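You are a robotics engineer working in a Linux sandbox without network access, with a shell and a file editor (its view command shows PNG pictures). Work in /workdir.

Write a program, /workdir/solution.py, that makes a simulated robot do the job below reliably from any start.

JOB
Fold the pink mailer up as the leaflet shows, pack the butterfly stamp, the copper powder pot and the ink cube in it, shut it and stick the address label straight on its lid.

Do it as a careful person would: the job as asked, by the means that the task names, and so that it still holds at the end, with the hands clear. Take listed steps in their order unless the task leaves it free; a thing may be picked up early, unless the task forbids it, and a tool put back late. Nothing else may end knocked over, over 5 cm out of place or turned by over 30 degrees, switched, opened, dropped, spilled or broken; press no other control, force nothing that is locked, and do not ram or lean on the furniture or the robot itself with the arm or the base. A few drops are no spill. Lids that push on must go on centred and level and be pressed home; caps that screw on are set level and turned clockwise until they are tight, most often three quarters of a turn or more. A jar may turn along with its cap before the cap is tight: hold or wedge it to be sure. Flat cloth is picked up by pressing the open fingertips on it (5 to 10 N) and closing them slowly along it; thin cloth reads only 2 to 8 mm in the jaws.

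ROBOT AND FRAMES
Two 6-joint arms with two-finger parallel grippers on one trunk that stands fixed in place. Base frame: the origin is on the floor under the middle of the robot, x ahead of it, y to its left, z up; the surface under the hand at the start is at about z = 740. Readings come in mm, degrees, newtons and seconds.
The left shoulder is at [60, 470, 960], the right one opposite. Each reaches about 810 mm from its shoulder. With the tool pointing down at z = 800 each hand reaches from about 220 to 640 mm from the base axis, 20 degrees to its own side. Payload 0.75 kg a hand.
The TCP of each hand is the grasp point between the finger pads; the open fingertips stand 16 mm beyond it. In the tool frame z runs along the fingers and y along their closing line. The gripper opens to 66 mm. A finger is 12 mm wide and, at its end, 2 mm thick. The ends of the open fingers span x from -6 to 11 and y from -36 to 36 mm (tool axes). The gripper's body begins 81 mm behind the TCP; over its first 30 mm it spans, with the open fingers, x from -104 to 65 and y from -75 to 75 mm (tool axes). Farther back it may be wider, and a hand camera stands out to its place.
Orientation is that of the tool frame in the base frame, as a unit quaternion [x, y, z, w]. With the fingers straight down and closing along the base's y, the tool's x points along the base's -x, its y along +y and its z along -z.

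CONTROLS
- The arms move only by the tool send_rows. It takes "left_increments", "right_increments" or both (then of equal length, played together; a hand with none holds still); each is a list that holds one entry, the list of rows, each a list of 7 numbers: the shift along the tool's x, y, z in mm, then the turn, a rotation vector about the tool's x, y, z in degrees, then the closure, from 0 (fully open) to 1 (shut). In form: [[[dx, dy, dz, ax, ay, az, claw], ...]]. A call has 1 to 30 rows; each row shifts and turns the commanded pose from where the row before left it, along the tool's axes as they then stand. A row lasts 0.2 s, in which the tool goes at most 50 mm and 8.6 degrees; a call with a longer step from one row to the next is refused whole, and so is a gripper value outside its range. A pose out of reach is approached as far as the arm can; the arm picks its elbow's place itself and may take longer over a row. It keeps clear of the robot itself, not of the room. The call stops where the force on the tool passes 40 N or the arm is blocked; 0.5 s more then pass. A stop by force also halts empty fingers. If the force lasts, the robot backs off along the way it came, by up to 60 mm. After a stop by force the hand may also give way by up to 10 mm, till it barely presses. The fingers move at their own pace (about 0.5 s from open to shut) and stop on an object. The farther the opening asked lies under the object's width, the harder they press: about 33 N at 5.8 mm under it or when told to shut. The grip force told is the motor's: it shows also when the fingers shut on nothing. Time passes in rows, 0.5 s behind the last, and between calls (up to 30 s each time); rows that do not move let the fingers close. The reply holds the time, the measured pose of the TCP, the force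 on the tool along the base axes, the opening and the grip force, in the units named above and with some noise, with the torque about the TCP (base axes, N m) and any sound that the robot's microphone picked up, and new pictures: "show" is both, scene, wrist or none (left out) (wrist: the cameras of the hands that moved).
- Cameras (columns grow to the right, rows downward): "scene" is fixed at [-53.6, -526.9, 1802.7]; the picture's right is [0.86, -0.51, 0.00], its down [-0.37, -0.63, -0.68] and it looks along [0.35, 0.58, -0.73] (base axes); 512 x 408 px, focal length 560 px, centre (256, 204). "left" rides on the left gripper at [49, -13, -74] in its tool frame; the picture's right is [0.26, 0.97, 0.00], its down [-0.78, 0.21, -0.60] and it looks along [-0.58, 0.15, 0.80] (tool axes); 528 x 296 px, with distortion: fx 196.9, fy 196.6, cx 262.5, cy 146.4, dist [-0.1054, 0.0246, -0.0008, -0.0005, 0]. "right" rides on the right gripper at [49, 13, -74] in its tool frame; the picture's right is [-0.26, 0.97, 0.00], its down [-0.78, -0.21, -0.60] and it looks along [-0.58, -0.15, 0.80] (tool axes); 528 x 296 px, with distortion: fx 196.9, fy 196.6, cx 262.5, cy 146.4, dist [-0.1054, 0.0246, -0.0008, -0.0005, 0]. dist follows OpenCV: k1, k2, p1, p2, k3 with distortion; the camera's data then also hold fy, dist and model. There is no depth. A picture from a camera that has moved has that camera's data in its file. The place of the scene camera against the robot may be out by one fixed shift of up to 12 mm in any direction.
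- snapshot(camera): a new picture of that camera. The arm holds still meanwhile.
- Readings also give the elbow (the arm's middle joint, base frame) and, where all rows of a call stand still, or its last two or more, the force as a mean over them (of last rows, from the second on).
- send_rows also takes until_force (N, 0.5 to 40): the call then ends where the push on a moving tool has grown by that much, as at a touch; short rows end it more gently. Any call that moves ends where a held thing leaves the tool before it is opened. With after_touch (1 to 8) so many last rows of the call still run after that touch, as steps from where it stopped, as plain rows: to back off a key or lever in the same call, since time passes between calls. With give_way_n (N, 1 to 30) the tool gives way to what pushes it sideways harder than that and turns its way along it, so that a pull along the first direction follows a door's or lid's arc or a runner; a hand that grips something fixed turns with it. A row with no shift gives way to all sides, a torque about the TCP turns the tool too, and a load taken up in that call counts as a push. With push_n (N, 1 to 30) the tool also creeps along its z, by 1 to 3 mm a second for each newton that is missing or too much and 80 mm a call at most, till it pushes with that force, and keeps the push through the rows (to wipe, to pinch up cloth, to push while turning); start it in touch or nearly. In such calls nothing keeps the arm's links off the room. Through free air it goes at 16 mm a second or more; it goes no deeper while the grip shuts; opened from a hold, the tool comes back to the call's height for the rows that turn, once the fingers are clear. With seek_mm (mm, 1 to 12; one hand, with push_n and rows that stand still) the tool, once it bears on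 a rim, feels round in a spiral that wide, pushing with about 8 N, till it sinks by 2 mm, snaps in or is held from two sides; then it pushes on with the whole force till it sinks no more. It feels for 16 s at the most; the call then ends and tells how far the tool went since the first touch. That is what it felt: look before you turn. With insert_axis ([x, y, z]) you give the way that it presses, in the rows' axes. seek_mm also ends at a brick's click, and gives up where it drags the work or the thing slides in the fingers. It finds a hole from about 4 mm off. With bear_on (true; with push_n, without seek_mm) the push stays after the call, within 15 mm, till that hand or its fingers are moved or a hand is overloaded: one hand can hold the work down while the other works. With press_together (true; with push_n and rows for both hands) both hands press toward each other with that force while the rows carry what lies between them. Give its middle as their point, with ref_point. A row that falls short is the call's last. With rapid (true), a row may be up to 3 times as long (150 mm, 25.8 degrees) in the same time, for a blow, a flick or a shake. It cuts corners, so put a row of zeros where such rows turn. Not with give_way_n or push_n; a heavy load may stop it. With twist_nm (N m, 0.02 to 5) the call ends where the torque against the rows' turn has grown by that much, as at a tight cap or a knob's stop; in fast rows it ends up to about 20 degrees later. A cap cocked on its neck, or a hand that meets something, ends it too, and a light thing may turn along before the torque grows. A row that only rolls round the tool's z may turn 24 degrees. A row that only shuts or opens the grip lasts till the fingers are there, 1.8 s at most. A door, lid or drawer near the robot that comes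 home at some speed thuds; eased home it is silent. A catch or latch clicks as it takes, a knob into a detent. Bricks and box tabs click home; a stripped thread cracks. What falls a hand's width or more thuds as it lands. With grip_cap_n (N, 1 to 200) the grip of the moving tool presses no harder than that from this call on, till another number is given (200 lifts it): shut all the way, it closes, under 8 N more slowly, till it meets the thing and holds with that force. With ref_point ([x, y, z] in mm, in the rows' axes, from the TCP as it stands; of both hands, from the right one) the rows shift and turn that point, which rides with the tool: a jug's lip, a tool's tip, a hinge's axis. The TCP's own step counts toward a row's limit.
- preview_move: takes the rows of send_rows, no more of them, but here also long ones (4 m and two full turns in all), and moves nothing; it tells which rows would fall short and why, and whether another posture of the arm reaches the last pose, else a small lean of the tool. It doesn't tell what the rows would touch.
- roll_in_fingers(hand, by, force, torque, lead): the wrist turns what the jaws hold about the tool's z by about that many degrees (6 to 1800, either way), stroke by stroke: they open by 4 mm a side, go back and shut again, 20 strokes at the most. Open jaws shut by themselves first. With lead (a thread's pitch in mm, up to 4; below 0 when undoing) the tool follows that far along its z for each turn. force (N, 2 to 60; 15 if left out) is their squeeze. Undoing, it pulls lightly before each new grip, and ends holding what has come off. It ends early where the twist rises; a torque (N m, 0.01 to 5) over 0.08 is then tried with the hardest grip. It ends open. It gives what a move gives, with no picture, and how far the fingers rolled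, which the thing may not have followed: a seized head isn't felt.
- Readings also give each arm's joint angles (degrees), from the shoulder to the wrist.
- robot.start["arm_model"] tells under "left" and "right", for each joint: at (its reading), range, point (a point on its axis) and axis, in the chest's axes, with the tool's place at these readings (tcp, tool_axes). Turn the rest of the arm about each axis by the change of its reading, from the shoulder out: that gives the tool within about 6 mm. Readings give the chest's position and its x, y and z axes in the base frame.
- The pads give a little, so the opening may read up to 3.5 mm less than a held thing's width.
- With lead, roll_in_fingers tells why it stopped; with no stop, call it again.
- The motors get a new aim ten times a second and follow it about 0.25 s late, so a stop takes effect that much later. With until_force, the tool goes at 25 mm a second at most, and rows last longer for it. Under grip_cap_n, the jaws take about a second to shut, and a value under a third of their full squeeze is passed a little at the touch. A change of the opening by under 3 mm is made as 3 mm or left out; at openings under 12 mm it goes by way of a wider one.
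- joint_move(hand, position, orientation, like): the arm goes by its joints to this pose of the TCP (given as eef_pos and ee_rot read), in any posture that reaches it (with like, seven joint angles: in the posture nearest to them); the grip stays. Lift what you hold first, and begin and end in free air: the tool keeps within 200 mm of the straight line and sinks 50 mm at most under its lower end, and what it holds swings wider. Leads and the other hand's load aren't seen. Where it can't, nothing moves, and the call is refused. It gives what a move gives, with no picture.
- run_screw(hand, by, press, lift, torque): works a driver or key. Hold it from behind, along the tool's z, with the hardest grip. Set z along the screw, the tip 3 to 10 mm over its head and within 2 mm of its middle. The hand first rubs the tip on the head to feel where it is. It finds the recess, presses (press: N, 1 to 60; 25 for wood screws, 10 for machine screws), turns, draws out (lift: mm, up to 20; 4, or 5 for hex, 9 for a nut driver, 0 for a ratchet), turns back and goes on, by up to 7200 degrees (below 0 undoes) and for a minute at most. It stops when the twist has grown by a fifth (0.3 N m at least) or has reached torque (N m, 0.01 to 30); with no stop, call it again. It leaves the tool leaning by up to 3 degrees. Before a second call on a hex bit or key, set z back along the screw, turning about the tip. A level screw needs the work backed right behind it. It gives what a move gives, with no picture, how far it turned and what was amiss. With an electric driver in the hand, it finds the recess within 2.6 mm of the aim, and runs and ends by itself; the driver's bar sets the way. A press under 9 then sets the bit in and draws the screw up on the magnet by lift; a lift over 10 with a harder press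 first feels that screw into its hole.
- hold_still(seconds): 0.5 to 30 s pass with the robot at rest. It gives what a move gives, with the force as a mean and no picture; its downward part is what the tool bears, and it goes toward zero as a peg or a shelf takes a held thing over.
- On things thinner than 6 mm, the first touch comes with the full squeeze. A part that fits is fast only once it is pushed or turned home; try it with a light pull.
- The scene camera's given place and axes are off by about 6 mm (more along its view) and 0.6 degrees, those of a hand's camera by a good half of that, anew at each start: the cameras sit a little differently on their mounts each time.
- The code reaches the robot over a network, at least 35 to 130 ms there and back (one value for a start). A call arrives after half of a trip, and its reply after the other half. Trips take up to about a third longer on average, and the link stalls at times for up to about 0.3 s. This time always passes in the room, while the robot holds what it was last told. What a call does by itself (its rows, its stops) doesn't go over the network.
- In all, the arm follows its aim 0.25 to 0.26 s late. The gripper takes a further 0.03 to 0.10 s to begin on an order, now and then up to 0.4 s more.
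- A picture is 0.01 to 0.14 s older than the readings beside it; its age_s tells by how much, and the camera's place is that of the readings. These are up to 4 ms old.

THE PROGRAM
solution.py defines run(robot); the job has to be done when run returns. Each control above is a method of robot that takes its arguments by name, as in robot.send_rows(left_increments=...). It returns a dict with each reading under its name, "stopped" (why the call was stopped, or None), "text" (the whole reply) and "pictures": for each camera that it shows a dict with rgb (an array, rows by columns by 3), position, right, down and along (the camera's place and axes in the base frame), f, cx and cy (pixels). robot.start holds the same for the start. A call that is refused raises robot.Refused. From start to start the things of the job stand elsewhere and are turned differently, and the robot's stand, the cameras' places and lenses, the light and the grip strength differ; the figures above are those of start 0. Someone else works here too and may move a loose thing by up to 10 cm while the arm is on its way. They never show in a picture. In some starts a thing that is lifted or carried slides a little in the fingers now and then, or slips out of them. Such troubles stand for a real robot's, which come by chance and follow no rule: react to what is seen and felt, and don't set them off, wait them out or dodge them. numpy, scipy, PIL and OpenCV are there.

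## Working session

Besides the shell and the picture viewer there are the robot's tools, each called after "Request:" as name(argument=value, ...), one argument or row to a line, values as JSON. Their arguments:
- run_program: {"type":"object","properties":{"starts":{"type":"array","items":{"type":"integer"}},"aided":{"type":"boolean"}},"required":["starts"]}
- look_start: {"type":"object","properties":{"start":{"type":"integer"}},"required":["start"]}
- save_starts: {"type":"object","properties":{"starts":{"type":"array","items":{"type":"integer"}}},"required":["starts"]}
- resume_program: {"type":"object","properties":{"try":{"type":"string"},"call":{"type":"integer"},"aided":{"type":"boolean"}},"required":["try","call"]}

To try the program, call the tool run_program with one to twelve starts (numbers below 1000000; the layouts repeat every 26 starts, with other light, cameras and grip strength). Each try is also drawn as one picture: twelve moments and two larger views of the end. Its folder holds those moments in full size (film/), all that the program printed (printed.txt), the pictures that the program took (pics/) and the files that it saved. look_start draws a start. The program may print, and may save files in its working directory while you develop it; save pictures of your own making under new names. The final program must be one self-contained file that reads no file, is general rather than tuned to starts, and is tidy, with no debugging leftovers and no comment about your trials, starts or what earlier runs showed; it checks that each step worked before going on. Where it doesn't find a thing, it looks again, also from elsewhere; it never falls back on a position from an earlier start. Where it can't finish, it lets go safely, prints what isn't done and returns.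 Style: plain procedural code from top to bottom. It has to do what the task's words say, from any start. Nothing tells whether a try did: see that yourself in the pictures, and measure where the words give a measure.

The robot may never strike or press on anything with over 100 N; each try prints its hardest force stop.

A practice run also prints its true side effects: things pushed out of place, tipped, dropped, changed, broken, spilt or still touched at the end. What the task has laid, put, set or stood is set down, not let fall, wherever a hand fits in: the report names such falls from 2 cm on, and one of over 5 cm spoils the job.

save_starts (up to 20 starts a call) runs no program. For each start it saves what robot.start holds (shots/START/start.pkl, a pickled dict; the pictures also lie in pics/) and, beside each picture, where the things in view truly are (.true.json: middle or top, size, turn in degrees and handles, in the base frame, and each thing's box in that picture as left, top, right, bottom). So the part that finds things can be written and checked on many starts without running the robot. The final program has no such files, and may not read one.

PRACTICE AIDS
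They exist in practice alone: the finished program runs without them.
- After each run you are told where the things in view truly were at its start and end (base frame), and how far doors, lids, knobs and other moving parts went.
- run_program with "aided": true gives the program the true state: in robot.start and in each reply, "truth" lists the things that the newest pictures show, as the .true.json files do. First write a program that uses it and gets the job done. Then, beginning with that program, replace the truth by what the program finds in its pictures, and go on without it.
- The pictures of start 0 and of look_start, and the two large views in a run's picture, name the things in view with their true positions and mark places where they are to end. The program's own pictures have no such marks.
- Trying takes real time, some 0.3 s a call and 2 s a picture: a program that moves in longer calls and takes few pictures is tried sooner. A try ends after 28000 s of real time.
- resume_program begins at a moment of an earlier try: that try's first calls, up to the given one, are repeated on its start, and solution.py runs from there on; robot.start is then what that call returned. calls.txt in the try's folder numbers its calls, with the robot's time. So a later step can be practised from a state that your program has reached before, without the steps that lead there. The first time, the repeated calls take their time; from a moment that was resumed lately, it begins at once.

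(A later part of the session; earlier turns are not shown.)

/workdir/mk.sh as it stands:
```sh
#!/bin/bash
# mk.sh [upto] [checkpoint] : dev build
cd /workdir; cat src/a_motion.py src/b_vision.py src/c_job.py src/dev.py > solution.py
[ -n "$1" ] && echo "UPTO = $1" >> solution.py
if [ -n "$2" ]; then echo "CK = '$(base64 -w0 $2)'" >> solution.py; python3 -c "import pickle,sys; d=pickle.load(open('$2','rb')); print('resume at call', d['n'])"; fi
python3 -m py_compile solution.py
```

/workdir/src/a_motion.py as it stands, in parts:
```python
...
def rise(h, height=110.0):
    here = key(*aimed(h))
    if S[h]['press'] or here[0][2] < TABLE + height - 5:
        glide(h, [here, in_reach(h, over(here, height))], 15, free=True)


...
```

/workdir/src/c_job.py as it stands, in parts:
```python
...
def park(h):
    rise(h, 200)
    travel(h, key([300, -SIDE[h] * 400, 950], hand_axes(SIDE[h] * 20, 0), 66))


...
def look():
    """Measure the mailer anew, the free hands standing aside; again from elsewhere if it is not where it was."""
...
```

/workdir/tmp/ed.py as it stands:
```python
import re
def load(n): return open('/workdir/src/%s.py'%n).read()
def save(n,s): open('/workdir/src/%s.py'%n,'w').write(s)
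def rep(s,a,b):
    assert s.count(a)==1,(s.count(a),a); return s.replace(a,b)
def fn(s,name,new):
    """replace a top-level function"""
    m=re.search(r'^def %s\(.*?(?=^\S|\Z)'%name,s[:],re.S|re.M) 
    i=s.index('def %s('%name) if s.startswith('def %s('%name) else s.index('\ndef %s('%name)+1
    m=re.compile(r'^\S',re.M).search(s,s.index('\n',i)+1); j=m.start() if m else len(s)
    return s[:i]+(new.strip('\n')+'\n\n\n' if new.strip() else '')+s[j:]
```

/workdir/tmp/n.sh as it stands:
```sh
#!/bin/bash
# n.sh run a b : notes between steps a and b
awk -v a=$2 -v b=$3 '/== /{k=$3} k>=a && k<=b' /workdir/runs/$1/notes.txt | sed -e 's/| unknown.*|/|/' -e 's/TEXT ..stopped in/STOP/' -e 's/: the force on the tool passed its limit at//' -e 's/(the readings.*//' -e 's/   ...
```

```bash
cd /workdir && cat > tmp/s.sh <<'E'
#!/bin/bash
# s.sh run a b : notes without the latched creases
/workdir/tmp/n.sh $1 $2 $3 400 | grep -v STOP | sed -e 's/[LR]\(top\|out\|in\)=[0-9]* //g' -e 's/CLICK//' -e 's/[BF]=[89][0-9] //g' -e 's/| [a-z_]*:[0-9]*$//' | cut -c1-${4:-150}
E
chmod +x tmp/s.sh; tmp/s.sh $(ls runs | tail -1) 23 27; for r in $(ls runs | grep -E '^0(6[5-9]|7)'); do tmp/n.sh $r 26 28 200 2>/dev/null | grep "match label 110.* 56\]" | sed 's/.*label 110 //; s/\[.*in box//'; done | tr '\n' ';'
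```

```text
 568 == 23 fold the left wing
 575 [378 51 -87] Rwing=94 Lfe=89 Rfe=89 | moved [3 0 0] err [-0 1 0] 
 592 probe left wing [ 2 -1 0] Lwing=172 Rwing=94 | l off [ 1 -4 0] w5.9 r off [-0 -1 0] w1.9 
 595 == 24 fold the tuck flap
 601 probe 15 r36 [ 6 -3 2] Lwing=172 tuck=19 lid=7 Rwing=94 T=2 | l off [ 2 -4 -0] w6.3 r off [ 5 7 -0] w0.0 
 603 probe 23 r36 [ 6 -3 2] Lwing=172 tuck=24 lid=7 Rwing=94 T=2 | l off [ 2 -5 -0] w6.3 r off [ 9 12 0] w0.0 
 605 probe 32 r40 [ 6 -3 2] Lwing=172 tuck=30 lid=7 Rwing=94 | l off [ 2 -6 -1] w6.3 r off [ 9 12 4] w0.0 
 607 probe 48 r44 [ 6 -3 2] Lwing=172 tuck=47 lid=7 Rwing=94 | l off [ 2 -6 -1] w6.3 r off [4 7 8] w0.0 
 609 probe 60 r43 [ 6 -3 2] Lwing=172 tuck=61 lid=6 Rwing=94 | l off [ 2 -6 -0] w6.3 r off [ 1 5 11] w0.0 
 611 probe 76 r42 [ 6 -3 2] Lwing=172 tuck=80 lid=5 Rwing=94 | l off [ 2 -6 -0] w6.3 r off [-1 2 10] w0.0 
 613 probe 92 r41 [ 6 -3 2] Lwing=172 tuck=98 lid=5 Rwing=94 | l off [ 2 -6 -0] w6.3 r off [-2 -0 8] w0.0 
 615 probe 104 r40 [ 6 -3 2] Lwing=172 tuck=110 lid=4 Rwing=94 | l off [ 2 -6 -0] w5.9 r off [-2 -1 7] w0.0 
 623 [386 51 -84] Lwing=104 Rwing=94 tuck=56 | moved [8 0 3] err [-1 1 -0.4] 
 623 == 25 shut the lid
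 628 [386 50 -84] Lwing=104 tuck=56 Rwing=94 | moved [-1 -1 -0] err [-1 -0 -0.4] 
 633 probe lid80 [0 0 0] Lwing=103 tuck=56 lid=76 Rwing=94 | l off [1 1 1] w0.0 r off [1 1 6] w0.0 
 638 probe vee [3 1 2] tuck=110 Lwing=103 lid=77 Rwing=94 | l off [1 1 1] w0.0 r off [-3 -5 4] w30.3 
 646 [389 52 -82] Lwing=103 Rwing=94 lid=91 tuck=88 | moved [3 2 2] err [-0 1 0.1] 
 646 == 26 take the label
 649 [389 52 -82] Lwing=103 Rwing=94 lid=91 tuck=88 | moved [-0 0 0] err None 
 654 match label 110 0.78 [ 469 -136 815] 308 err [1 1 0] 1 tilt 0 in box [197 52 75] 29.4
 663 match label 16 0.38 [ 474 -110 815] 309 err [ 37 50 -55] 2 tilt 43 in box [172 61 75] 30.3
 663 == 27 stick the label on
 689 [387 50 -82] Lwing=103 Rwing=94 lid=92 tuck=88 | moved [-2 -2 -1] err None HIT 0.68 
 692 match label 110 0.74 [390 29 796] 278 err [-1 -0 2] -0 tilt 3 in box [22 1 56] 0.3
0.80  [21 6 56] -0.1;0.81  [17 -1 56] 0.3;0.77  [27 6 56] -0.1;0.79  [24 -0 56] 0.2;0.81  [21 0 56] 0.5;0.79  [22 5 56] 0.8;0.80  [22 4 56] -0.1;0.78  [24 5 56] 0.3;0.74  [22 1 56] 0.3;
```

```bash
cd /workdir && cat > tmp/e76.py <<'E'
from ed import *
s=load('c_job')
s=rep(s,"    rise(o)\n    look()\n    park(o)\n","    park(o)\n")
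save('c_job',s)
E
cd tmp && python3 e76.py && cd .. && ./mk.sh && cp -r src tmp/src_076
```

```text
(no output)
```

Request:
run_program(
  starts=[4,12,17,18,21,24,25],
  aided=true,
)

```text
start 4: the program ran to its end; ended at 1460 s after 718 calls; force stops 0; side effects: none; picture: runs/076_start4/film.png
truly, at the start (base frame, mm): pink mailer middle [389.0, 39.0, 741.0], turned -69.0 degrees; butterfly stamp middle [601.0, 392.0, 752.0], turned 26.0 degrees; pink mailer inside top [393.0, 40.0, 743.0], turned -69.0 degrees; copper powder pot middle [349.0, 332.0, 758.0], turned -75.0 degrees; ink cube middle [505.0, 496.0, 750.0], turned 10.0 degrees; address label middle [425.0, -275.0, 815.0], turned -61.0 degrees; pink mailer front wall middle [317.0, 11.0, 741.0], turned to 0.0 degrees (shut 90.0, open 0.0); pink mailer right front ear middle [356.0, -89.0, 741.0], turned to -0.0 degrees (shut 90.0, open 0.0); pink mailer right outer wall middle [430.0, -69.0, 741.0], turned to -0.0 degrees (shut 90.0, open 0.0); pink mailer left front ear middle [280.0, 111.0, 741.0], turned to -0.0 degrees (shut 90.0, open 0.0); pink mailer left inner wall middle [327.0, 201.0, 741.0], turned to -0.0 degrees (shut 90.0, open 0.0); pink mailer right wall top middle [441.0, -97.0, 741.0], turned to -0.0 degrees (shut 90.0, open 0.0); pink mailer left back ear middle [423.0, 166.0, 741.0], turned to 0.0 degrees (shut 90.0, open 0.0); pink mailer left wall top middle [338.0, 174.0, 741.0], turned to -0.0 degrees (shut 90.0, open 0.0); pink mailer left lid wing middle [500.0, 184.0, 741.0], turned to 0.0 degrees (shut 90.0, open 0.0); pink mailer right inner wall middle [451.0, -124.0, 741.0], turned to -0.0 degrees (shut 90.0, open 0.0)
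truly, at the end (base frame, mm): address label middle [414.0, -24.0, 794.0], turned -85.0 degrees; label feeder middle [458.0, -257.0, 777.0], turned -61.0 degrees; pink mailer right wall top middle [416.0, -86.0, 794.0], turned to 92.3 degrees (shut 90.0, open 0.0); pink mailer left wall top middle [398.0, 84.0, 795.0], turned to 85.0 degrees (shut 90.0, open 0.0); pink mailer right outer wall middle [416.0, -89.0, 768.0], turned to 89.5 degrees (shut 90.0, open 0.0); pink mailer right inner wall middle [415.0, -82.0, 769.0], turned to 86.9 degrees (shut 90.0, open 0.0); pink mailer left outer wall middle [398.0, 87.0, 768.0], turned to 89.5 degrees (shut 90.0, open 0.0); pink mailer left lid wing middle [400.0, 72.0, 774.0], turned to 103.3 degrees (shut 90.0, open 0.0); pink mailer front wall middle [356.0, -6.0, 768.0], turned to 89.3 degrees (shut 90.0, open 0.0); pink mailer tuck flap middle [359.0, -6.0, 767.0], turned to 88.0 degrees (shut 90.0, open 0.0); pink mailer lid middle [408.0, -1.0, 792.0], turned to 91.5 degrees (shut 90.0, open 0.0)
truly, parts that move: pink mailer front wall turns from 90 (shut) to 0 (open) degrees: 0 at the start, 0 to 159.9 on the way, 89.3 at the end; pink mailer right front ear turns from 90 (shut) to 0 (open) degrees: -0 at the start, -74.3 to 172 on the way, 89.4 at the end; pink mailer right outer wall turns from 90 (shut) to 0 (open) degrees: -0 at the start, -0.2 to 90.5 on the way, 89.5 at the end; pink mailer left front ear turns from 90 (shut) to 0 (open) degrees: -0 at the start, -74.3 to 162 on the way, 89.4 at the end; pink mailer left inner wall turns from 90 (shut) to 0 (open) degrees: -0 at the start, -0.1 to 107 on the way, 94.2 at the end; pink mailer right wall top turns from 90 (shut) to 0 (open) degrees: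 -0 at the start, -0 to 98.2 on the way, 92.3 at the end; pink mailer left back ear turns from 90 (shut) to 0 (open) degrees: 0 at the start, 0 to 172 on the way, 89.4 at the end; pink mailer left wall top turns from 90 (shut) to 0 (open) degrees: -0 at the start, -0 to 99.5 on the way, 85 at the end
step 4 (turn the blank) took 3 tries
Trouble while trying to take the label: the right hand has not got to [ 376. -308.  876.]
step 26 (take the label) took 2 tries
ended after step 27, call 718, 1812 s real

start 12: the program ran to its end; ended at 1386 s after 688 calls; force stops 0; side effects: none; picture: runs/076_start12/film.png
truly, at the start (base frame, mm): pink mailer middle [393.0, -30.0, 741.0], turned -83.0 degrees; butterfly stamp middle [516.0, 293.0, 752.0], turned -97.0 degrees; pink mailer inside top [397.0, -29.0, 743.0], turned -83.0 degrees; copper powder pot middle [411.0, 291.0, 758.0], turned -75.0 degrees; ink cube middle [626.0, 372.0, 750.0], turned 13.0 degrees; address label middle [594.0, -343.0, 815.0], turned -129.0 degrees; pink mailer front wall middle [316.0, -40.0, 741.0], turned to 0.0 degrees (shut 90.0, open 0.0); pink mailer right front ear middle [331.0, -146.0, 741.0], turned to -0.0 degrees (shut 90.0, open 0.0); pink mailer right outer wall middle [408.0, -144.0, 741.0], turned to -0.0 degrees (shut 90.0, open 0.0); pink mailer right wall top middle [411.0, -173.0, 741.0], turned to -0.0 degrees (shut 90.0, open 0.0); pink mailer back wall middle [470.0, -20.0, 741.0], turned to -0.0 degrees (shut 90.0, open 0.0); pink mailer right inner wall middle [415.0, -202.0, 741.0], turned to -0.0 degrees (shut 90.0, open 0.0); pink mailer right back ear middle [483.0, -126.0, 741.0], turned to 0.0 degrees (shut 90.0, open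 0.0); pink mailer left front ear middle [303.0, 67.0, 741.0], turned to -0.0 degrees (shut 90.0, open 0.0); pink mailer left outer wall middle [378.0, 84.0, 741.0], turned to -0.0 degrees (shut 90.0, open 0.0); pink mailer left wall top middle [374.0, 114.0, 741.0], turned to -0.0 degrees (shut 90.0, open 0.0)
truly, at the end (base frame, mm): pink mailer middle [411.0, 5.0, 742.0], turned -86.0 degrees; address label middle [415.0, -15.0, 794.0], turned -85.0 degrees; pink mailer left wall top middle [405.0, 90.0, 794.0], turned to 94.9 degrees (shut 90.0, open 0.0); pink mailer right wall top middle [418.0, -80.0, 795.0], turned to 84.2 degrees (shut 90.0, open 0.0); label feeder middle [624.0, -367.0, 777.0], turned -129.0 degrees; pink mailer left outer wall middle [404.0, 93.0, 768.0], turned to 89.5 degrees (shut 90.0, open 0.0); pink mailer left lid wing middle [406.0, 78.0, 774.0], turned to 103.3 degrees (shut 90.0, open 0.0); pink mailer right inner wall middle [418.0, -76.0, 769.0], turned to 95.0 degrees (shut 90.0, open 0.0); pink mailer front wall middle [360.0, 1.0, 768.0], turned to 89.3 degrees (shut 90.0, open 0.0); pink mailer lid middle [412.0, 5.0, 792.0], turned to 91.5 degrees (shut 90.0, open 0.0)
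truly, parts that move: pink mailer front wall turns from 90 (shut) to 0 (open) degrees: 0 at the start, 0 to 153.8 on the way, 89.3 at the end; pink mailer right front ear turns from 90 (shut) to 0 (open) degrees: -0 at the start, -52.9 to 169.8 on the way, 89.4 at the end; pink mailer right outer wall turns from 90 (shut) to 0 (open) degrees: -0 at the start, -0 to 90.5 on the way, 89.5 at the end; pink mailer right wall top turns from 90 (shut) to 0 (open) degrees: -0 at the start, -0 to 94.3 on the way, 84.2 at the end; pink mailer back wall turns from 90 (shut) to 0 (open) degrees: -0 at the start, -0.1 to 91.4 on the way, 91.1 at the end; pink mailer right inner wall turns from 90 (shut) to 0 (open) degrees: -0 at the start, -0 to 107 on the way, 95 at the end; pink mailer right back ear turns from 90 (shut) to 0 (open) degrees: 0 at the start, 0 to 172 on the way, 89.5 at the end; pink mailer left front ear turns from 90 (shut) to 0 (open) degrees: -0 at the start, -52.9 to 166.7 on the way, 89.4 at the end
ended after step 27, call 688, 1779 s real

start 17: the program ran to its end; ended at 1367 s after 663 calls; force stops 0; side effects: none; picture: runs/076_start17/film.png
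truly, at the start (base frame, mm): pink mailer middle [403.0, 100.0, 741.0], turned -71.0 degrees; butterfly stamp middle [487.0, 354.0, 752.0], turned -22.0 degrees; pink mailer inside top [407.0, 102.0, 743.0], turned -71.0 degrees; copper powder pot middle [536.0, 500.0, 758.0], turned -21.0 degrees; ink cube middle [600.0, 364.0, 750.0], turned 102.0 degrees; address label middle [403.0, -245.0, 815.0], turned -74.0 degrees; pink mailer right front ear middle [366.0, -26.0, 741.0], turned to -0.0 degrees (shut 90.0, open 0.0); pink mailer front wall middle [330.0, 75.0, 741.0], turned to 0.0 degrees (shut 90.0, open 0.0); pink mailer left inner wall middle [347.0, 265.0, 741.0], turned to -0.0 degrees (shut 90.0, open 0.0); pink mailer right outer wall middle [441.0, -9.0, 741.0], turned to -0.0 degrees (shut 90.0, open 0.0); pink mailer left wall top middle [356.0, 237.0, 741.0], turned to -0.0 degrees (shut 90.0, open 0.0); pink mailer right wall top middle [450.0, -37.0, 741.0], turned to -0.0 degrees (shut 90.0, open 0.0); pink mailer right inner wall middle [460.0, -64.0, 741.0], turned to -0.0 degrees (shut 90.0, open 0.0); pink mailer left outer wall middle [366.0, 209.0, 741.0], turned to -0.0 degrees (shut 90.0, open 0.0); pink mailer left front ear middle [296.0, 177.0, 741.0], turned to -0.0 degrees (shut 90.0, open 0.0); pink mailer left back ear middle [441.0, 227.0, 741.0], turned to 0.0 degrees (shut 90.0, open 0.0)
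truly, at the end (base frame, mm): address label middle [408.0, -26.0, 794.0], turned -82.0 degrees; label feeder middle [440.0, -234.0, 777.0], turned -74.0 degrees; pink mailer right wall top middle [415.0, -88.0, 795.0], turned to 89.0 degrees (shut 90.0, open 0.0); pink mailer left wall top middle [393.0, 81.0, 794.0], turned to 92.2 degrees (shut 90.0, open 0.0); pink mailer right inner wall middle [414.0, -84.0, 769.0], turned to 90.2 degrees (shut 90.0, open 0.0); pink mailer left outer wall middle [392.0, 85.0, 768.0], turned to 89.5 degrees (shut 90.0, open 0.0); pink mailer left lid wing middle [395.0, 69.0, 774.0], turned to 103.3 degrees (shut 90.0, open 0.0); pink mailer front wall middle [352.0, -10.0, 768.0], turned to 89.3 degrees (shut 90.0, open 0.0); pink mailer tuck flap middle [355.0, -10.0, 767.0], turned to 88.0 degrees (shut 90.0, open 0.0); pink mailer lid middle [404.0, -3.0, 792.0], turned to 91.5 degrees (shut 90.0, open 0.0)
truly, parts that move: pink mailer right front ear turns from 90 (shut) to 0 (open) degrees: -0 at the start, -67.1 to 164.8 on the way, 89.5 at the end; pink mailer front wall turns from 90 (shut) to 0 (open) degrees: 0 at the start, 0 to 157.4 on the way, 89.3 at the end; pink mailer left inner wall turns from 90 (shut) to 0 (open) degrees: -0 at the start, -0 to 106.1 on the way, 87 at the end; pink mailer right outer wall turns from 90 (shut) to 0 (open) degrees: -0 at the start, -0.1 to 90.5 on the way, 89.5 at the end; pink mailer left wall top turns from 90 (shut) to 0 (open) degrees: -0 at the start, -0 to 99.1 on the way, 92.2 at the end; pink mailer right wall top turns from 90 (shut) to 0 (open) degrees: -0 at the start, -0 to 99 on the way, 89 at the end; pink mailer right inner wall turns from 90 (shut) to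 0 (open) degrees: -0 at the start, -0 to 107.1 on the way, 90.2 at the end; pink mailer left outer wall turns from 90 (shut) to 0 (open) degrees: -0 at the start, -0 to 90.5 on the way, 89.5 at the end
ended after step 27, call 663, 1741 s real

start 18: the program ran to its end; ended at 1602 s after 827 calls; force stops 1, the hardest at 40 N; side effects: none; picture: runs/076_start18/film.png
truly, at the start (base frame, mm): pink mailer middle [341.0, 54.0, 741.0], turned -76.0 degrees; butterfly stamp middle [546.0, 306.0, 752.0], turned 96.0 degrees; pink mailer inside top [345.0, 55.0, 743.0], turned -76.0 degrees; copper powder pot middle [276.0, 349.0, 758.0], turned 39.0 degrees; ink cube middle [347.0, 440.0, 750.0], turned 133.0 degrees; address label middle [376.0, -312.0, 815.0], turned -88.0 degrees; pink mailer right outer wall middle [370.0, -57.0, 741.0], turned to -0.0 degrees (shut 90.0, open 0.0); pink mailer right wall top middle [377.0, -86.0, 741.0], turned to -0.0 degrees (shut 90.0, open 0.0); pink mailer right front ear middle [294.0, -69.0, 741.0], turned to -0.0 degrees (shut 90.0, open 0.0); pink mailer right inner wall middle [384.0, -114.0, 741.0], turned to -0.0 degrees (shut 90.0, open 0.0); pink mailer right back ear middle [442.0, -31.0, 741.0], turned to 0.0 degrees (shut 90.0, open 0.0); pink mailer front wall middle [266.0, 35.0, 741.0], turned to 0.0 degrees (shut 90.0, open 0.0); pink mailer back wall middle [417.0, 74.0, 741.0], turned to -0.0 degrees (shut 90.0, open 0.0); pink mailer right lid wing middle [515.0, 0.0, 741.0], turned to 0.0 degrees (shut 90.0, open 0.0); pink mailer lid middle [491.0, 93.0, 741.0], turned to -0.0 degrees (shut 90.0, open 0.0); pink mailer left inner wall middle [298.0, 223.0, 741.0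], turned to -0.0 degrees (shut 90.0, open 0.0)
truly, at the end (base frame, mm): address label middle [419.0, -41.0, 794.0], turned -90.0 degrees; label feeder middle [414.0, -311.0, 777.0], turned -88.0 degrees; pink mailer right wall top middle [419.0, -102.0, 795.0], turned to 81.3 degrees (shut 90.0, open 0.0); pink mailer right inner wall middle [419.0, -98.0, 770.0], turned to 97.8 degrees (shut 90.0, open 0.0); pink mailer left wall top middle [418.0, 68.0, 794.0], turned to 94.0 degrees (shut 90.0, open 0.0); pink mailer left outer wall middle [418.0, 72.0, 768.0], turned to 89.5 degrees (shut 90.0, open 0.0); pink mailer left lid wing middle [419.0, 56.0, 774.0], turned to 103.3 degrees (shut 90.0, open 0.0); pink mailer front wall middle [367.0, -17.0, 768.0], turned to 89.3 degrees (shut 90.0, open 0.0); pink mailer lid middle [419.0, -17.0, 792.0], turned to 91.5 degrees (shut 90.0, open 0.0)
truly, parts that move: pink mailer right outer wall turns from 90 (shut) to 0 (open) degrees: -0 at the start, -0.5 to 90.5 on the way, 89.5 at the end; pink mailer right wall top turns from 90 (shut) to 0 (open) degrees: -0 at the start, -0 to 99 on the way, 81.3 at the end; pink mailer right front ear turns from 90 (shut) to 0 (open) degrees: -0 at the start, -70.4 to 172 on the way, 89.4 at the end; pink mailer right inner wall turns from 90 (shut) to 0 (open) degrees: -0 at the start, -0 to 106.8 on the way, 97.8 at the end; pink mailer right back ear turns from 90 (shut) to 0 (open) degrees: 0 at the start, 0 to 172 on the way, 89.4 at the end; pink mailer front wall turns from 90 (shut) to 0 (open) degrees: 0 at the start, 0 to 158.8 on the way, 89.3 at the end; pink mailer back wall turns from 90 (shut) to 0 (open) degrees: -0 at the start, -0 to 91.4 on the way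, 91.2 at the end; pink mailer right lid wing turns from 90 (shut) to 0 (open) degrees: 0 at the start, -3.3 to 172 on the way, 93 at the end
Trouble while trying to roll the right side over: the back wall does not stand up
Trouble while trying to roll the right side over: the back wall does not stand up
step 14 (roll the right side over) took 3 tries
ended after step 27, call 827, 1954 s real

start 21: the program ran to its end; ended at 1413 s after 712 calls; force stops 0; side effects: kit powder was dropped, not set down; kit stamp was dropped, not set down; butterfly stamp was let fall 23 cm into its place; copper powder pot was let fall 23 cm into its place; picture: runs/076_start21/film.png
truly, at the start (base frame, mm): pink mailer middle [343.0, 31.0, 741.0], turned -78.0 degrees; butterfly stamp middle [629.0, 341.0, 752.0], turned 94.0 degrees; pink mailer inside top [347.0, 32.0, 743.0], turned -78.0 degrees; copper powder pot middle [465.0, 287.0, 758.0], turned -36.0 degrees; ink cube middle [377.0, 374.0, 750.0], turned 95.0 degrees; address label middle [509.0, -224.0, 815.0], turned -108.0 degrees; pink mailer right front ear middle [290.0, -90.0, 741.0], turned to -0.0 degrees (shut 90.0, open 0.0); pink mailer front wall middle [267.0, 15.0, 741.0], turned to 0.0 degrees (shut 90.0, open 0.0); pink mailer right outer wall middle [367.0, -82.0, 741.0], turned to -0.0 degrees (shut 90.0, open 0.0); pink mailer right wall top middle [373.0, -111.0, 741.0], turned to -0.0 degrees (shut 90.0, open 0.0); pink mailer right inner wall middle [379.0, -139.0, 741.0], turned to -0.0 degrees (shut 90.0, open 0.0); pink mailer right back ear middle [440.0, -58.0, 741.0], turned to 0.0 degrees (shut 90.0, open 0.0); pink mailer back wall middle [419.0, 47.0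, 741.0], turned to -0.0 degrees (shut 90.0, open 0.0); pink mailer left front ear middle [246.0, 120.0, 741.0], turned to -0.0 degrees (shut 90.0, open 0.0); pink mailer left outer wall middle [319.0, 144.0, 741.0], turned to -0.0 degrees (shut 90.0, open 0.0); pink mailer left inner wall middle [307.0, 201.0, 741.0], turned to -0.0 degrees (shut 90.0, open 0.0)
truly, at the end (base frame, mm): pink mailer middle [406.0, 11.0, 741.0], turned -92.0 degrees; butterfly stamp middle [388.0, 10.0, 755.0], turned 178.0 degrees; pink mailer inside top [410.0, 11.0, 743.0], turned -92.0 degrees; copper powder pot middle [421.0, 56.0, 761.0], turned 105.0 degrees; ink cube middle [377.0, 374.0, 750.0], turned 95.0 degrees; address label middle [509.0, -224.0, 815.0], turned -108.0 degrees; pink mailer right lid wing middle [456.0, -87.0, 845.0], turned to -1.2 degrees (shut 90.0, open 0.0); pink mailer left lid wing middle [462.0, 105.0, 845.0], turned to 0.0 degrees (shut 90.0, open 0.0); pink mailer right wall top middle [403.0, -74.0, 795.0], turned to 89.1 degrees (shut 90.0, open 0.0); pink mailer left wall top middle [409.0, 96.0, 795.0], turned to 84.1 degrees (shut 90.0, open 0.0); pink mailer tuck flap middle [461.0, 9.0, 917.0], turned to -0.0 degrees (shut 90.0, open 0.0); pink mailer right outer wall middle [403.0, -78.0, 768.0], turned to 89.5 degrees (shut 90.0, open 0.0); pink mailer right inner wall middle [403.0, -71.0, 769.0], turned to 90.1 degrees (shut 90.0, open 0.0); pink mailer left outer wall middle [409.0, 99.0, 768.0], turned to 89.5 degrees (shut 90.0, open 0.0); pink mailer left inner wall middle [409.0, 92.0, 770.0], turned to 95.1 degrees (shut 90.0, open 0.0); pink mailer lid middle [459.0, 9.0, 844.0], turned to -0.5 degrees (shut 90.0, open 0.0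)
truly, parts that move: pink mailer right front ear turns from 90 (shut) to 0 (open) degrees: -0 at the start, -73.7 to 172 on the way, 89.4 at the end; pink mailer front wall turns from 90 (shut) to 0 (open) degrees: 0 at the start, 0 to 159.9 on the way, 89.3 at the end; pink mailer right outer wall turns from 90 (shut) to 0 (open) degrees: -0 at the start, -0.1 to 90.5 on the way, 89.5 at the end; pink mailer right wall top turns from 90 (shut) to 0 (open) degrees: -0 at the start, -0 to 98.9 on the way, 89.1 at the end; pink mailer right inner wall turns from 90 (shut) to 0 (open) degrees: -0 at the start, -0 to 105.1 on the way, 90.1 at the end; pink mailer right back ear turns from 90 (shut) to 0 (open) degrees: 0 at the start, 0 to 172 on the way, 89.4 at the end; pink mailer back wall turns from 90 (shut) to 0 (open) degrees: -0 at the start, -0 to 89.3 on the way, 89.3 at the end; pink mailer left front ear turns from 90 (shut) to 0 (open) degrees: -0 at the start, -73.7 to 163.6 on the way, 89.4 at the end
step 12 (set the mailer square) took 2 tries
Trouble while trying to pack the butterfly stamp: something lies where the thing is to stand
Trouble while trying to pack the butterfly stamp: the butterfly stamp is not to be found on the table
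step 19 (pack the butterfly stamp) took 3 tries
Trouble while trying to pack the copper powder pot: something lies where the thing is to stand
Trouble while trying to pack the copper powder pot: the copper powder pot is not to be found on the table
Trouble while trying to pack the copper powder pot: the copper powder pot is not to be found on the table
Trouble while trying to pack the copper powder pot: the copper powder pot is not to be found on the table
FAILED step 20 could not pack the copper powder pot at call 712: [409.   7. -92.] F=88 B=88 Lfe=88 Lbe=88 Lout=90 Ltop=90 Lin=90 Rfe=88 Rbe=88 Rout=90 Rtop=90 Rin=90

start 24: the program ran to its end; ended at 1392 s after 681 calls; force stops 1, the hardest at 40 N; side effects: none; picture: runs/076_start24/film.png
truly, at the start (base frame, mm): pink mailer middle [360.0, 85.0, 741.0], turned -100.0 degrees; butterfly stamp middle [550.0, 427.0, 752.0], turned 30.0 degrees; pink mailer inside top [364.0, 84.0, 743.0], turned -100.0 degrees; copper powder pot middle [325.0, 487.0, 758.0], turned 79.0 degrees; ink cube middle [522.0, 275.0, 750.0], turned -141.0 degrees; address label middle [497.0, -205.0, 815.0], turned -122.0 degrees; pink mailer right outer wall middle [340.0, -28.0, 741.0], turned to -0.0 degrees (shut 90.0, open 0.0); pink mailer right wall top middle [335.0, -58.0, 741.0], turned to -0.0 degrees (shut 90.0, open 0.0); pink mailer right back ear middle [417.0, -34.0, 741.0], turned to 0.0 degrees (shut 90.0, open 0.0); pink mailer right inner wall middle [330.0, -86.0, 741.0], turned to -0.0 degrees (shut 90.0, open 0.0); pink mailer right front ear middle [266.0, -7.0, 741.0], turned to -0.0 degrees (shut 90.0, open 0.0); pink mailer back wall middle [437.0, 71.0, 741.0], turned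 to -0.0 degrees (shut 90.0, open 0.0); pink mailer right lid wing middle [496.0, -37.0, 741.0], turned to 0.0 degrees (shut 90.0, open 0.0); pink mailer front wall middle [284.0, 99.0, 741.0], turned to 0.0 degrees (shut 90.0, open 0.0); pink mailer lid middle [512.0, 58.0, 741.0], turned to -0.0 degrees (shut 90.0, open 0.0); pink mailer left inner wall middle [391.0, 256.0, 741.0], turned to -0.0 degrees (shut 90.0, open 0.0)
truly, at the end (base frame, mm): address label middle [404.0, -22.0, 794.0], turned -86.0 degrees; label feeder middle [529.0, -225.0, 777.0], turned -122.0 degrees; pink mailer left wall top middle [403.0, 84.0, 795.0], turned to 90.3 degrees (shut 90.0, open 0.0); pink mailer right wall top middle [413.0, -86.0, 794.0], turned to 93.4 degrees (shut 90.0, open 0.0); pink mailer right outer wall middle [413.0, -89.0, 768.0], turned to 89.5 degrees (shut 90.0, open 0.0); pink mailer left outer wall middle [403.0, 87.0, 768.0], turned to 89.5 degrees (shut 90.0, open 0.0); pink mailer right inner wall middle [413.0, -82.0, 768.0], turned to 85.8 degrees (shut 90.0, open 0.0); pink mailer left lid wing middle [404.0, 72.0, 774.0], turned to 103.3 degrees (shut 90.0, open 0.0); pink mailer front wall middle [356.0, -4.0, 768.0], turned to 89.3 degrees (shut 90.0, open 0.0); pink mailer lid middle [408.0, -1.0, 792.0], turned to 91.5 degrees (shut 90.0, open 0.0)
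truly, parts that move: pink mailer right outer wall turns from 90 (shut) to 0 (open) degrees: -0 at the start, -0 to 90.5 on the way, 89.5 at the end; pink mailer right wall top turns from 90 (shut) to 0 (open) degrees: -0 at the start, -0 to 99 on the way, 93.4 at the end; pink mailer right back ear turns from 90 (shut) to 0 (open) degrees: 0 at the start, 0 to 172 on the way, 89.4 at the end; pink mailer right inner wall turns from 90 (shut) to 0 (open) degrees: -0 at the start, -0 to 105.4 on the way, 85.8 at the end; pink mailer right front ear turns from 90 (shut) to 0 (open) degrees: -0 at the start, -75.1 to 172 on the way, 89.4 at the end; pink mailer back wall turns from 90 (shut) to 0 (open) degrees: -0 at the start, -0 to 91.4 on the way, 91.2 at the end; pink mailer right lid wing turns from 90 (shut) to 0 (open) degrees: 0 at the start, -1.3 to 172 on the way, 93.9 at the end; pink mailer front wall turns from 90 (shut) to 0 (open) degrees: 0 at the start, 0 to 160.2 on the way, 89.3 at the end
Trouble while trying to shut the lid: stopped in row 1 (right hand): the held thing left the tool; the commanded pose is now the measured one
step 25 (shut the lid) took 2 tries
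ended after step 27, call 681, 1741 s real

start 25: the program ran to its end; ended at 1339 s after 670 calls; force stops 0; side effects: none; picture: runs/076_start25/film.png
truly, at the start (base frame, mm): pink mailer middle [395.0, 111.0, 741.0], turned -91.0 degrees; butterfly stamp middle [514.0, 367.0, 752.0], turned 3.0 degrees; pink mailer inside top [399.0, 111.0, 743.0], turned -91.0 degrees; copper powder pot middle [324.0, 429.0, 758.0], turned -89.0 degrees; ink cube middle [441.0, 399.0, 750.0], turned 68.0 degrees; address label middle [551.0, -149.0, 815.0], turned -95.0 degrees; pink mailer right front ear middle [317.0, 4.0, 741.0], turned to -0.0 degrees (shut 90.0, open 0.0); pink mailer front wall middle [317.0, 112.0, 741.0], turned to 0.0 degrees (shut 90.0, open 0.0); pink mailer right outer wall middle [394.0, -4.0, 741.0], turned to -0.0 degrees (shut 90.0, open 0.0); pink mailer right wall top middle [393.0, -34.0, 741.0], turned to -0.0 degrees (shut 90.0, open 0.0); pink mailer right inner wall middle [393.0, -63.0, 741.0], turned to -0.0 degrees (shut 90.0, open 0.0); pink mailer right back ear middle [470.0, 3.0, 741.0], turned to 0.0 degrees (shut 90.0, open 0.0); pink mailer left front ear middle [320.0, 219.0, 741.0], turned to -0.0 degrees (shut 90.0, open 0.0); pink mailer back wall middle [473.0, 110.0, 741.0], turned to -0.0 degrees (shut 90.0, open 0.0); pink mailer left outer wall middle [396.0, 226.0, 741.0], turned to -0.0 degrees (shut 90.0, open 0.0); pink mailer left wall top middle [397.0, 256.0, 741.0], turned to -0.0 degrees (shut 90.0, open 0.0)
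truly, at the end (base frame, mm): address label middle [415.0, -34.0, 794.0], turned -86.0 degrees; pink mailer right wall top middle [422.0, -97.0, 795.0], turned to 86.2 degrees (shut 90.0, open 0.0); pink mailer left wall top middle [410.0, 73.0, 794.0], turned to 94.3 degrees (shut 90.0, open 0.0); pink mailer right inner wall middle [422.0, -94.0, 769.0], turned to 93.0 degrees (shut 90.0, open 0.0); pink mailer left outer wall middle [409.0, 76.0, 768.0], turned to 89.5 degrees (shut 90.0, open 0.0); pink mailer left lid wing middle [411.0, 60.0, 774.0], turned to 103.3 degrees (shut 90.0, open 0.0); label feeder middle [589.0, -152.0, 777.0], turned -96.0 degrees; pink mailer front wall middle [364.0, -16.0, 768.0], turned to 89.3 degrees (shut 90.0, open 0.0); pink mailer lid middle [416.0, -12.0, 792.0], turned to 91.5 degrees (shut 90.0, open 0.0)
truly, parts that move: pink mailer right front ear turns from 90 (shut) to 0 (open) degrees: -0 at the start, -73.2 to 170.5 on the way, 89.4 at the end; pink mailer front wall turns from 90 (shut) to 0 (open) degrees: 0 at the start, 0 to 159.6 on the way, 89.3 at the end; pink mailer right outer wall turns from 90 (shut) to 0 (open) degrees: -0 at the start, -0 to 90.5 on the way, 89.5 at the end; pink mailer right wall top turns from 90 (shut) to 0 (open) degrees: -0 at the start, -0 to 98.8 on the way, 86.2 at the end; pink mailer right inner wall turns from 90 (shut) to 0 (open) degrees: -0 at the start, -0 to 106.6 on the way, 93 at the end; pink mailer right back ear turns from 90 (shut) to 0 (open) degrees: 0 at the start, 0 to 172 on the way, 89.4 at the end; pink mailer left front ear turns from 90 (shut) to 0 (open) degrees: -0 at the start, -73.2 to 161.4 on the way, 89.4 at the end; pink mailer back wall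 turns from 90 (shut) to 0 (open) degrees: -0 at the start, -0 to 91.4 on the way, 91.2 at the end
ended after step 27, call 670, 1710 s real
```

```bash
cd /workdir && wc src/*.py && tmp/n.sh 076_start21 19 21 200 | head -60
```

```text
  426  2618 17537 src/a_motion.py
  441  3199 21849 src/b_vision.py
 1094  6803 47649 src/c_job.py
  192  1167  9246 src/dev.py
 2153 13787 96281 total
 429 == 19 pack the butterfly stamp
 438 [404 4 -91] Rtop=89 Ltop=84 Lfe=89 Rout=90 Lout=90 Rin=90 Lin=95 | moved [-1 -1 -1] err [ 0 -0 -0.2] | pack:1749
 448 match stamp 110 0.50 [633 338 764] 94 err [-1 2 0] 0 tilt 0 in box [-337 226 24] -175.6
 461 [403 2 -91] Ltop=84 Lout=90 Lin=95 Rtop=89 Rout=90 F=89 | moved [-1 -2 0] err [-0 -2 -0.2] | pack:1755
 469 TEXT ['heard: thud']
 487 [404 4 -90] Ltop=84 Rtop=89 Lout=90 Rout=90 Lin=95 Rin=90 | moved [1 2 0] err [ 0 0 -0.1] | 
 489 [404 4 -90] Ltop=84 Rtop=89 Lout=90 Rout=90 Lin=95 Rin=90 | moved [ 0 -0 -0] err [ 0 -0 -0.1] | pack:1749
 497 match stamp 110 0.39 [495 327 764] 173 err [107 323 -3] -6 tilt 0 in box [-325 88 24] -96.8
 505 match stamp 270 0.37 [374 372 764] 195 err [-13 367 -3] 17 tilt 0 in box [-368 -33 24] -74.1
 505 match stamp 270 0.42 [595 39 764] 296 err [207 34 -3] 117 tilt 0 in box [-37 191 24] 26.3
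 505 match stamp 270 0.37 [675 228 764] -3 err [287 223 -3] 178 tilt 0 in box [-227 269 24] 87.4
 507 match stamp 110 0.40 [547 -33 764] 109 err [159 -38 -3] -70 tilt 0 in box [ 36 143 24] -161.0
 510 match stamp 110 0.34 [375 373 764] 190 err [-13 368 -3] 11 tilt 0 in box [-369 -32 24] -79.6
 512 match stamp 110 0.42 [755 231 764] 2 err [367 226 -3] -176 tilt 0 in box [-230 349 24] 92.9
 519 match stamp 270 0.66 [389 5 764] 180 err [ 2 0 -3] 1 tilt 0 in box [ -1 -15 24] -89.6
 519 match stamp 270 0.59 [390 5 764] -2 err [ 2 -0 -3] 180 tilt 0 in box [ -1 -14 24] 88.6
 519 match stamp 270 0.39 [565 57 764] 338 err [177 52 -3] 159 tilt 0 in box [-54 160 24] 68.0
 521 match stamp 110 0.77 [389 6 764] 179 err [ 1 1 -3] 0 tilt 0 in box [ -2 -15 24] -90.6
 527 [404 4 -91] Rtop=89 Ltop=84 Rout=90 Lout=90 Rin=90 Lin=95 | moved [ 0 0 -0] err [ 1 0 -0.2] | 
 527 == 20 pack the copper powder pot
 529 [404 4 -91] Rtop=89 Ltop=84 Rout=90 Lout=90 Rin=90 Lin=95 | moved [-0 0 -0] err [ 1 0 -0.3] | pack:1749
 535 match pot 110 0.84 [469 284 776] -3 err [-0 1 0] 0 tilt 0 in box [-281 62 36] 87.5
 544 [404 2 -91] Ltop=84 Lout=90 Lin=95 Rtop=89 Rout=90 F=89 | moved [-0 -2 0] err [ 0 -2 -0.2] | pack:1755
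 552 TEXT ['heard: thud']
 568 [409 7 -92] Rtop=89 Ltop=84 Rout=90 Lout=90 Rin=90 Lin=95 | moved [ 5 5 -1] err [ 0 -0 0.1] | 
 570 [409 8 -92] Rtop=89 Ltop=84 Rout=90 Lout=90 Rin=90 Lin=95 | moved [ 0 0 -0] err [ 0 -0 0.1] | pack:1749
 577 match pot 110 0.40 [441 165 776] 12 err [ 16 112 -3] 0 tilt 180 in box [-158 26 36] 103.8
 585 match pot 270 0.46 [417 464 776] -5 err [ -7 412 -3] 0 tilt 180 in box [-457 -9 36] 87.4
 585 match pot 270 0.39 [560 193 776] -1 err [136 140 -3] 0 tilt 180 in box [-190 144 36] 91.1
 585 match pot 270 0.36 [666 485 776] -1 err [242 433 -3] 0 tilt 180 in box [-487 239 36] 91.3
 587 match pot 110 0.38 [471 386 776] 2 err [ 47 333 -3] 0 tilt 180 in box [-380 48 36] 94.1
 594 match pot 270 0.46 [424 296 776] -4 err [ 0 243 -3] 0 tilt 180 in box [-289 5 36] 88.3
 594 match pot 270 0.44 [557 320 776] 6 err [133 267 -3] 0 tilt 180 in box [-317 136 36] 98.3
 594 match pot 270 0.45 [670 323 776] 2 err [245 270 -3] 0 tilt 180 in box [-325 249 36] 94.6
 596 match pot 110 0.40 [478 409 776] -9 err [ 53 356 -3] 0 tilt 180 in box [-403 54 36] 83.6
 603 match pot 270 0.44 [412 626 776] 2 err [-12 573 -3] 0 tilt 180 in box [-618 -19 36] 94.1
 603 match pot 270 0.42 [562 359 776] 4 err [138 306 -3] 0 tilt 180 in box [-357 140 36] 96.2
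 603 match pot 270 0.42 [679 353 776] 5 err [255 300 -3] 0 tilt 180 in box [-355 257 36] 96.7
 609 match pot 270 0.47 [409 147 776] -4 err [-15 94 -3] 0 tilt 180 in box [-139 -5 36] 88.3
 609 match pot 270 0.44 [ 480 -249 776] 1 err [ 56 -302 -3] 0 tilt 180 in box [254 81 36] 93.1
 609 match pot 270 0.43 [ 643 -241 776] 3 err [ 219 -294 -3] 0 tilt 180 in box [240 243 36] 95.0
 611 match pot 110 0.41 [462 260 776] 1 err [ 38 208 -3] 0 tilt 180 in box [-254 43 36] 92.7
 617 [409 7 -92] Rtop=89 Ltop=84 Rout=90 Rin=90 Lout=90 Lin=95 | moved [-0 -0 -0] err [ 0 -0 0] | 
 619 [409 7 -92] Rtop=89 Ltop=84 Rout=90 Rin=90 Lout=90 Lin=95 | moved [ 0 0 -0] err [ 0 -0 0] | pack:1749
 626 match pot 110 0.38 [367 330 776] 3 err [-57 278 -3] 0 tilt 180 in box [-321 -55 36] 95.0
 634 match pot 270 0.46 [415 466 776] 6 err [ -9 413 -3] 0 tilt 180 in box [-458 -11 36] 98.5
 634 match pot 270 0.39 [560 193 776] 4 err [136 141 -3] 0 tilt 180 in box [-192 144 36] 96.6
 634 match pot 270 0.36 [666 487 776] 6 err [242 435 -3] 0 tilt 180 in box [-489 238 36] 98.4
 636 match pot 110 0.38 [472 388 776] 3 err [ 48 335 -3] 0 tilt 180 in box [-382 48 36] 95.1
 643 match pot 270 0.46 [422 296 776] -1 err [ -2 244 -3] 0 tilt 180 in box [-289 2 36] 90.9
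 643 match pot 270 0.43 [557 321 776] -4 err [133 268 -3] 0 tilt 180 in box [-319 136 36] 88.3
 643 match pot 270 0.44 [671 323 776] 4 err [246 271 -3] 0 tilt 180 in box [-326 249 36] 95.9
 649 match pot 270 0.44 [410 623 776] 3 err [-14 570 -3] 0 tilt 180 in box [-615 -22 36] 95.5
 649 match pot 270 0.42 [563 360 776] 5 err [139 308 -3] 0 tilt 180 in box [-358 141 36] 96.8
 649 match pot 270 0.42 [677 356 776] 2 err [252 304 -3] 0 tilt 180 in box [-359 254 36] 93.9
 655 match pot 270 0.47 [407 149 776] 4 err [-17 96 -3] 0 tilt 180 in box [-141 -7 36] 96.7
 655 match pot 270 0.44 [ 504 -181 776] -1 err [ 80 -233 -3] 0 tilt 180 in box [185 102 36] 90.8
 655 match pot 270 0.40 [629 180 776] 5 err [205 128 -3] 0 tilt 180 in box [-181 214 36] 97.3
 657 match pot 110 0.40 [459 263 776] -6 err [ 34 210 -3] 0 tilt 180 in box [-257 40 36] 86.1
 663 [409 7 -92] Rtop=89 Ltop=84 Rout=90 Rin=90 Lout=90 Lin=95 | moved [-0 -0 0] err [-0 -0 0.1] | 
```

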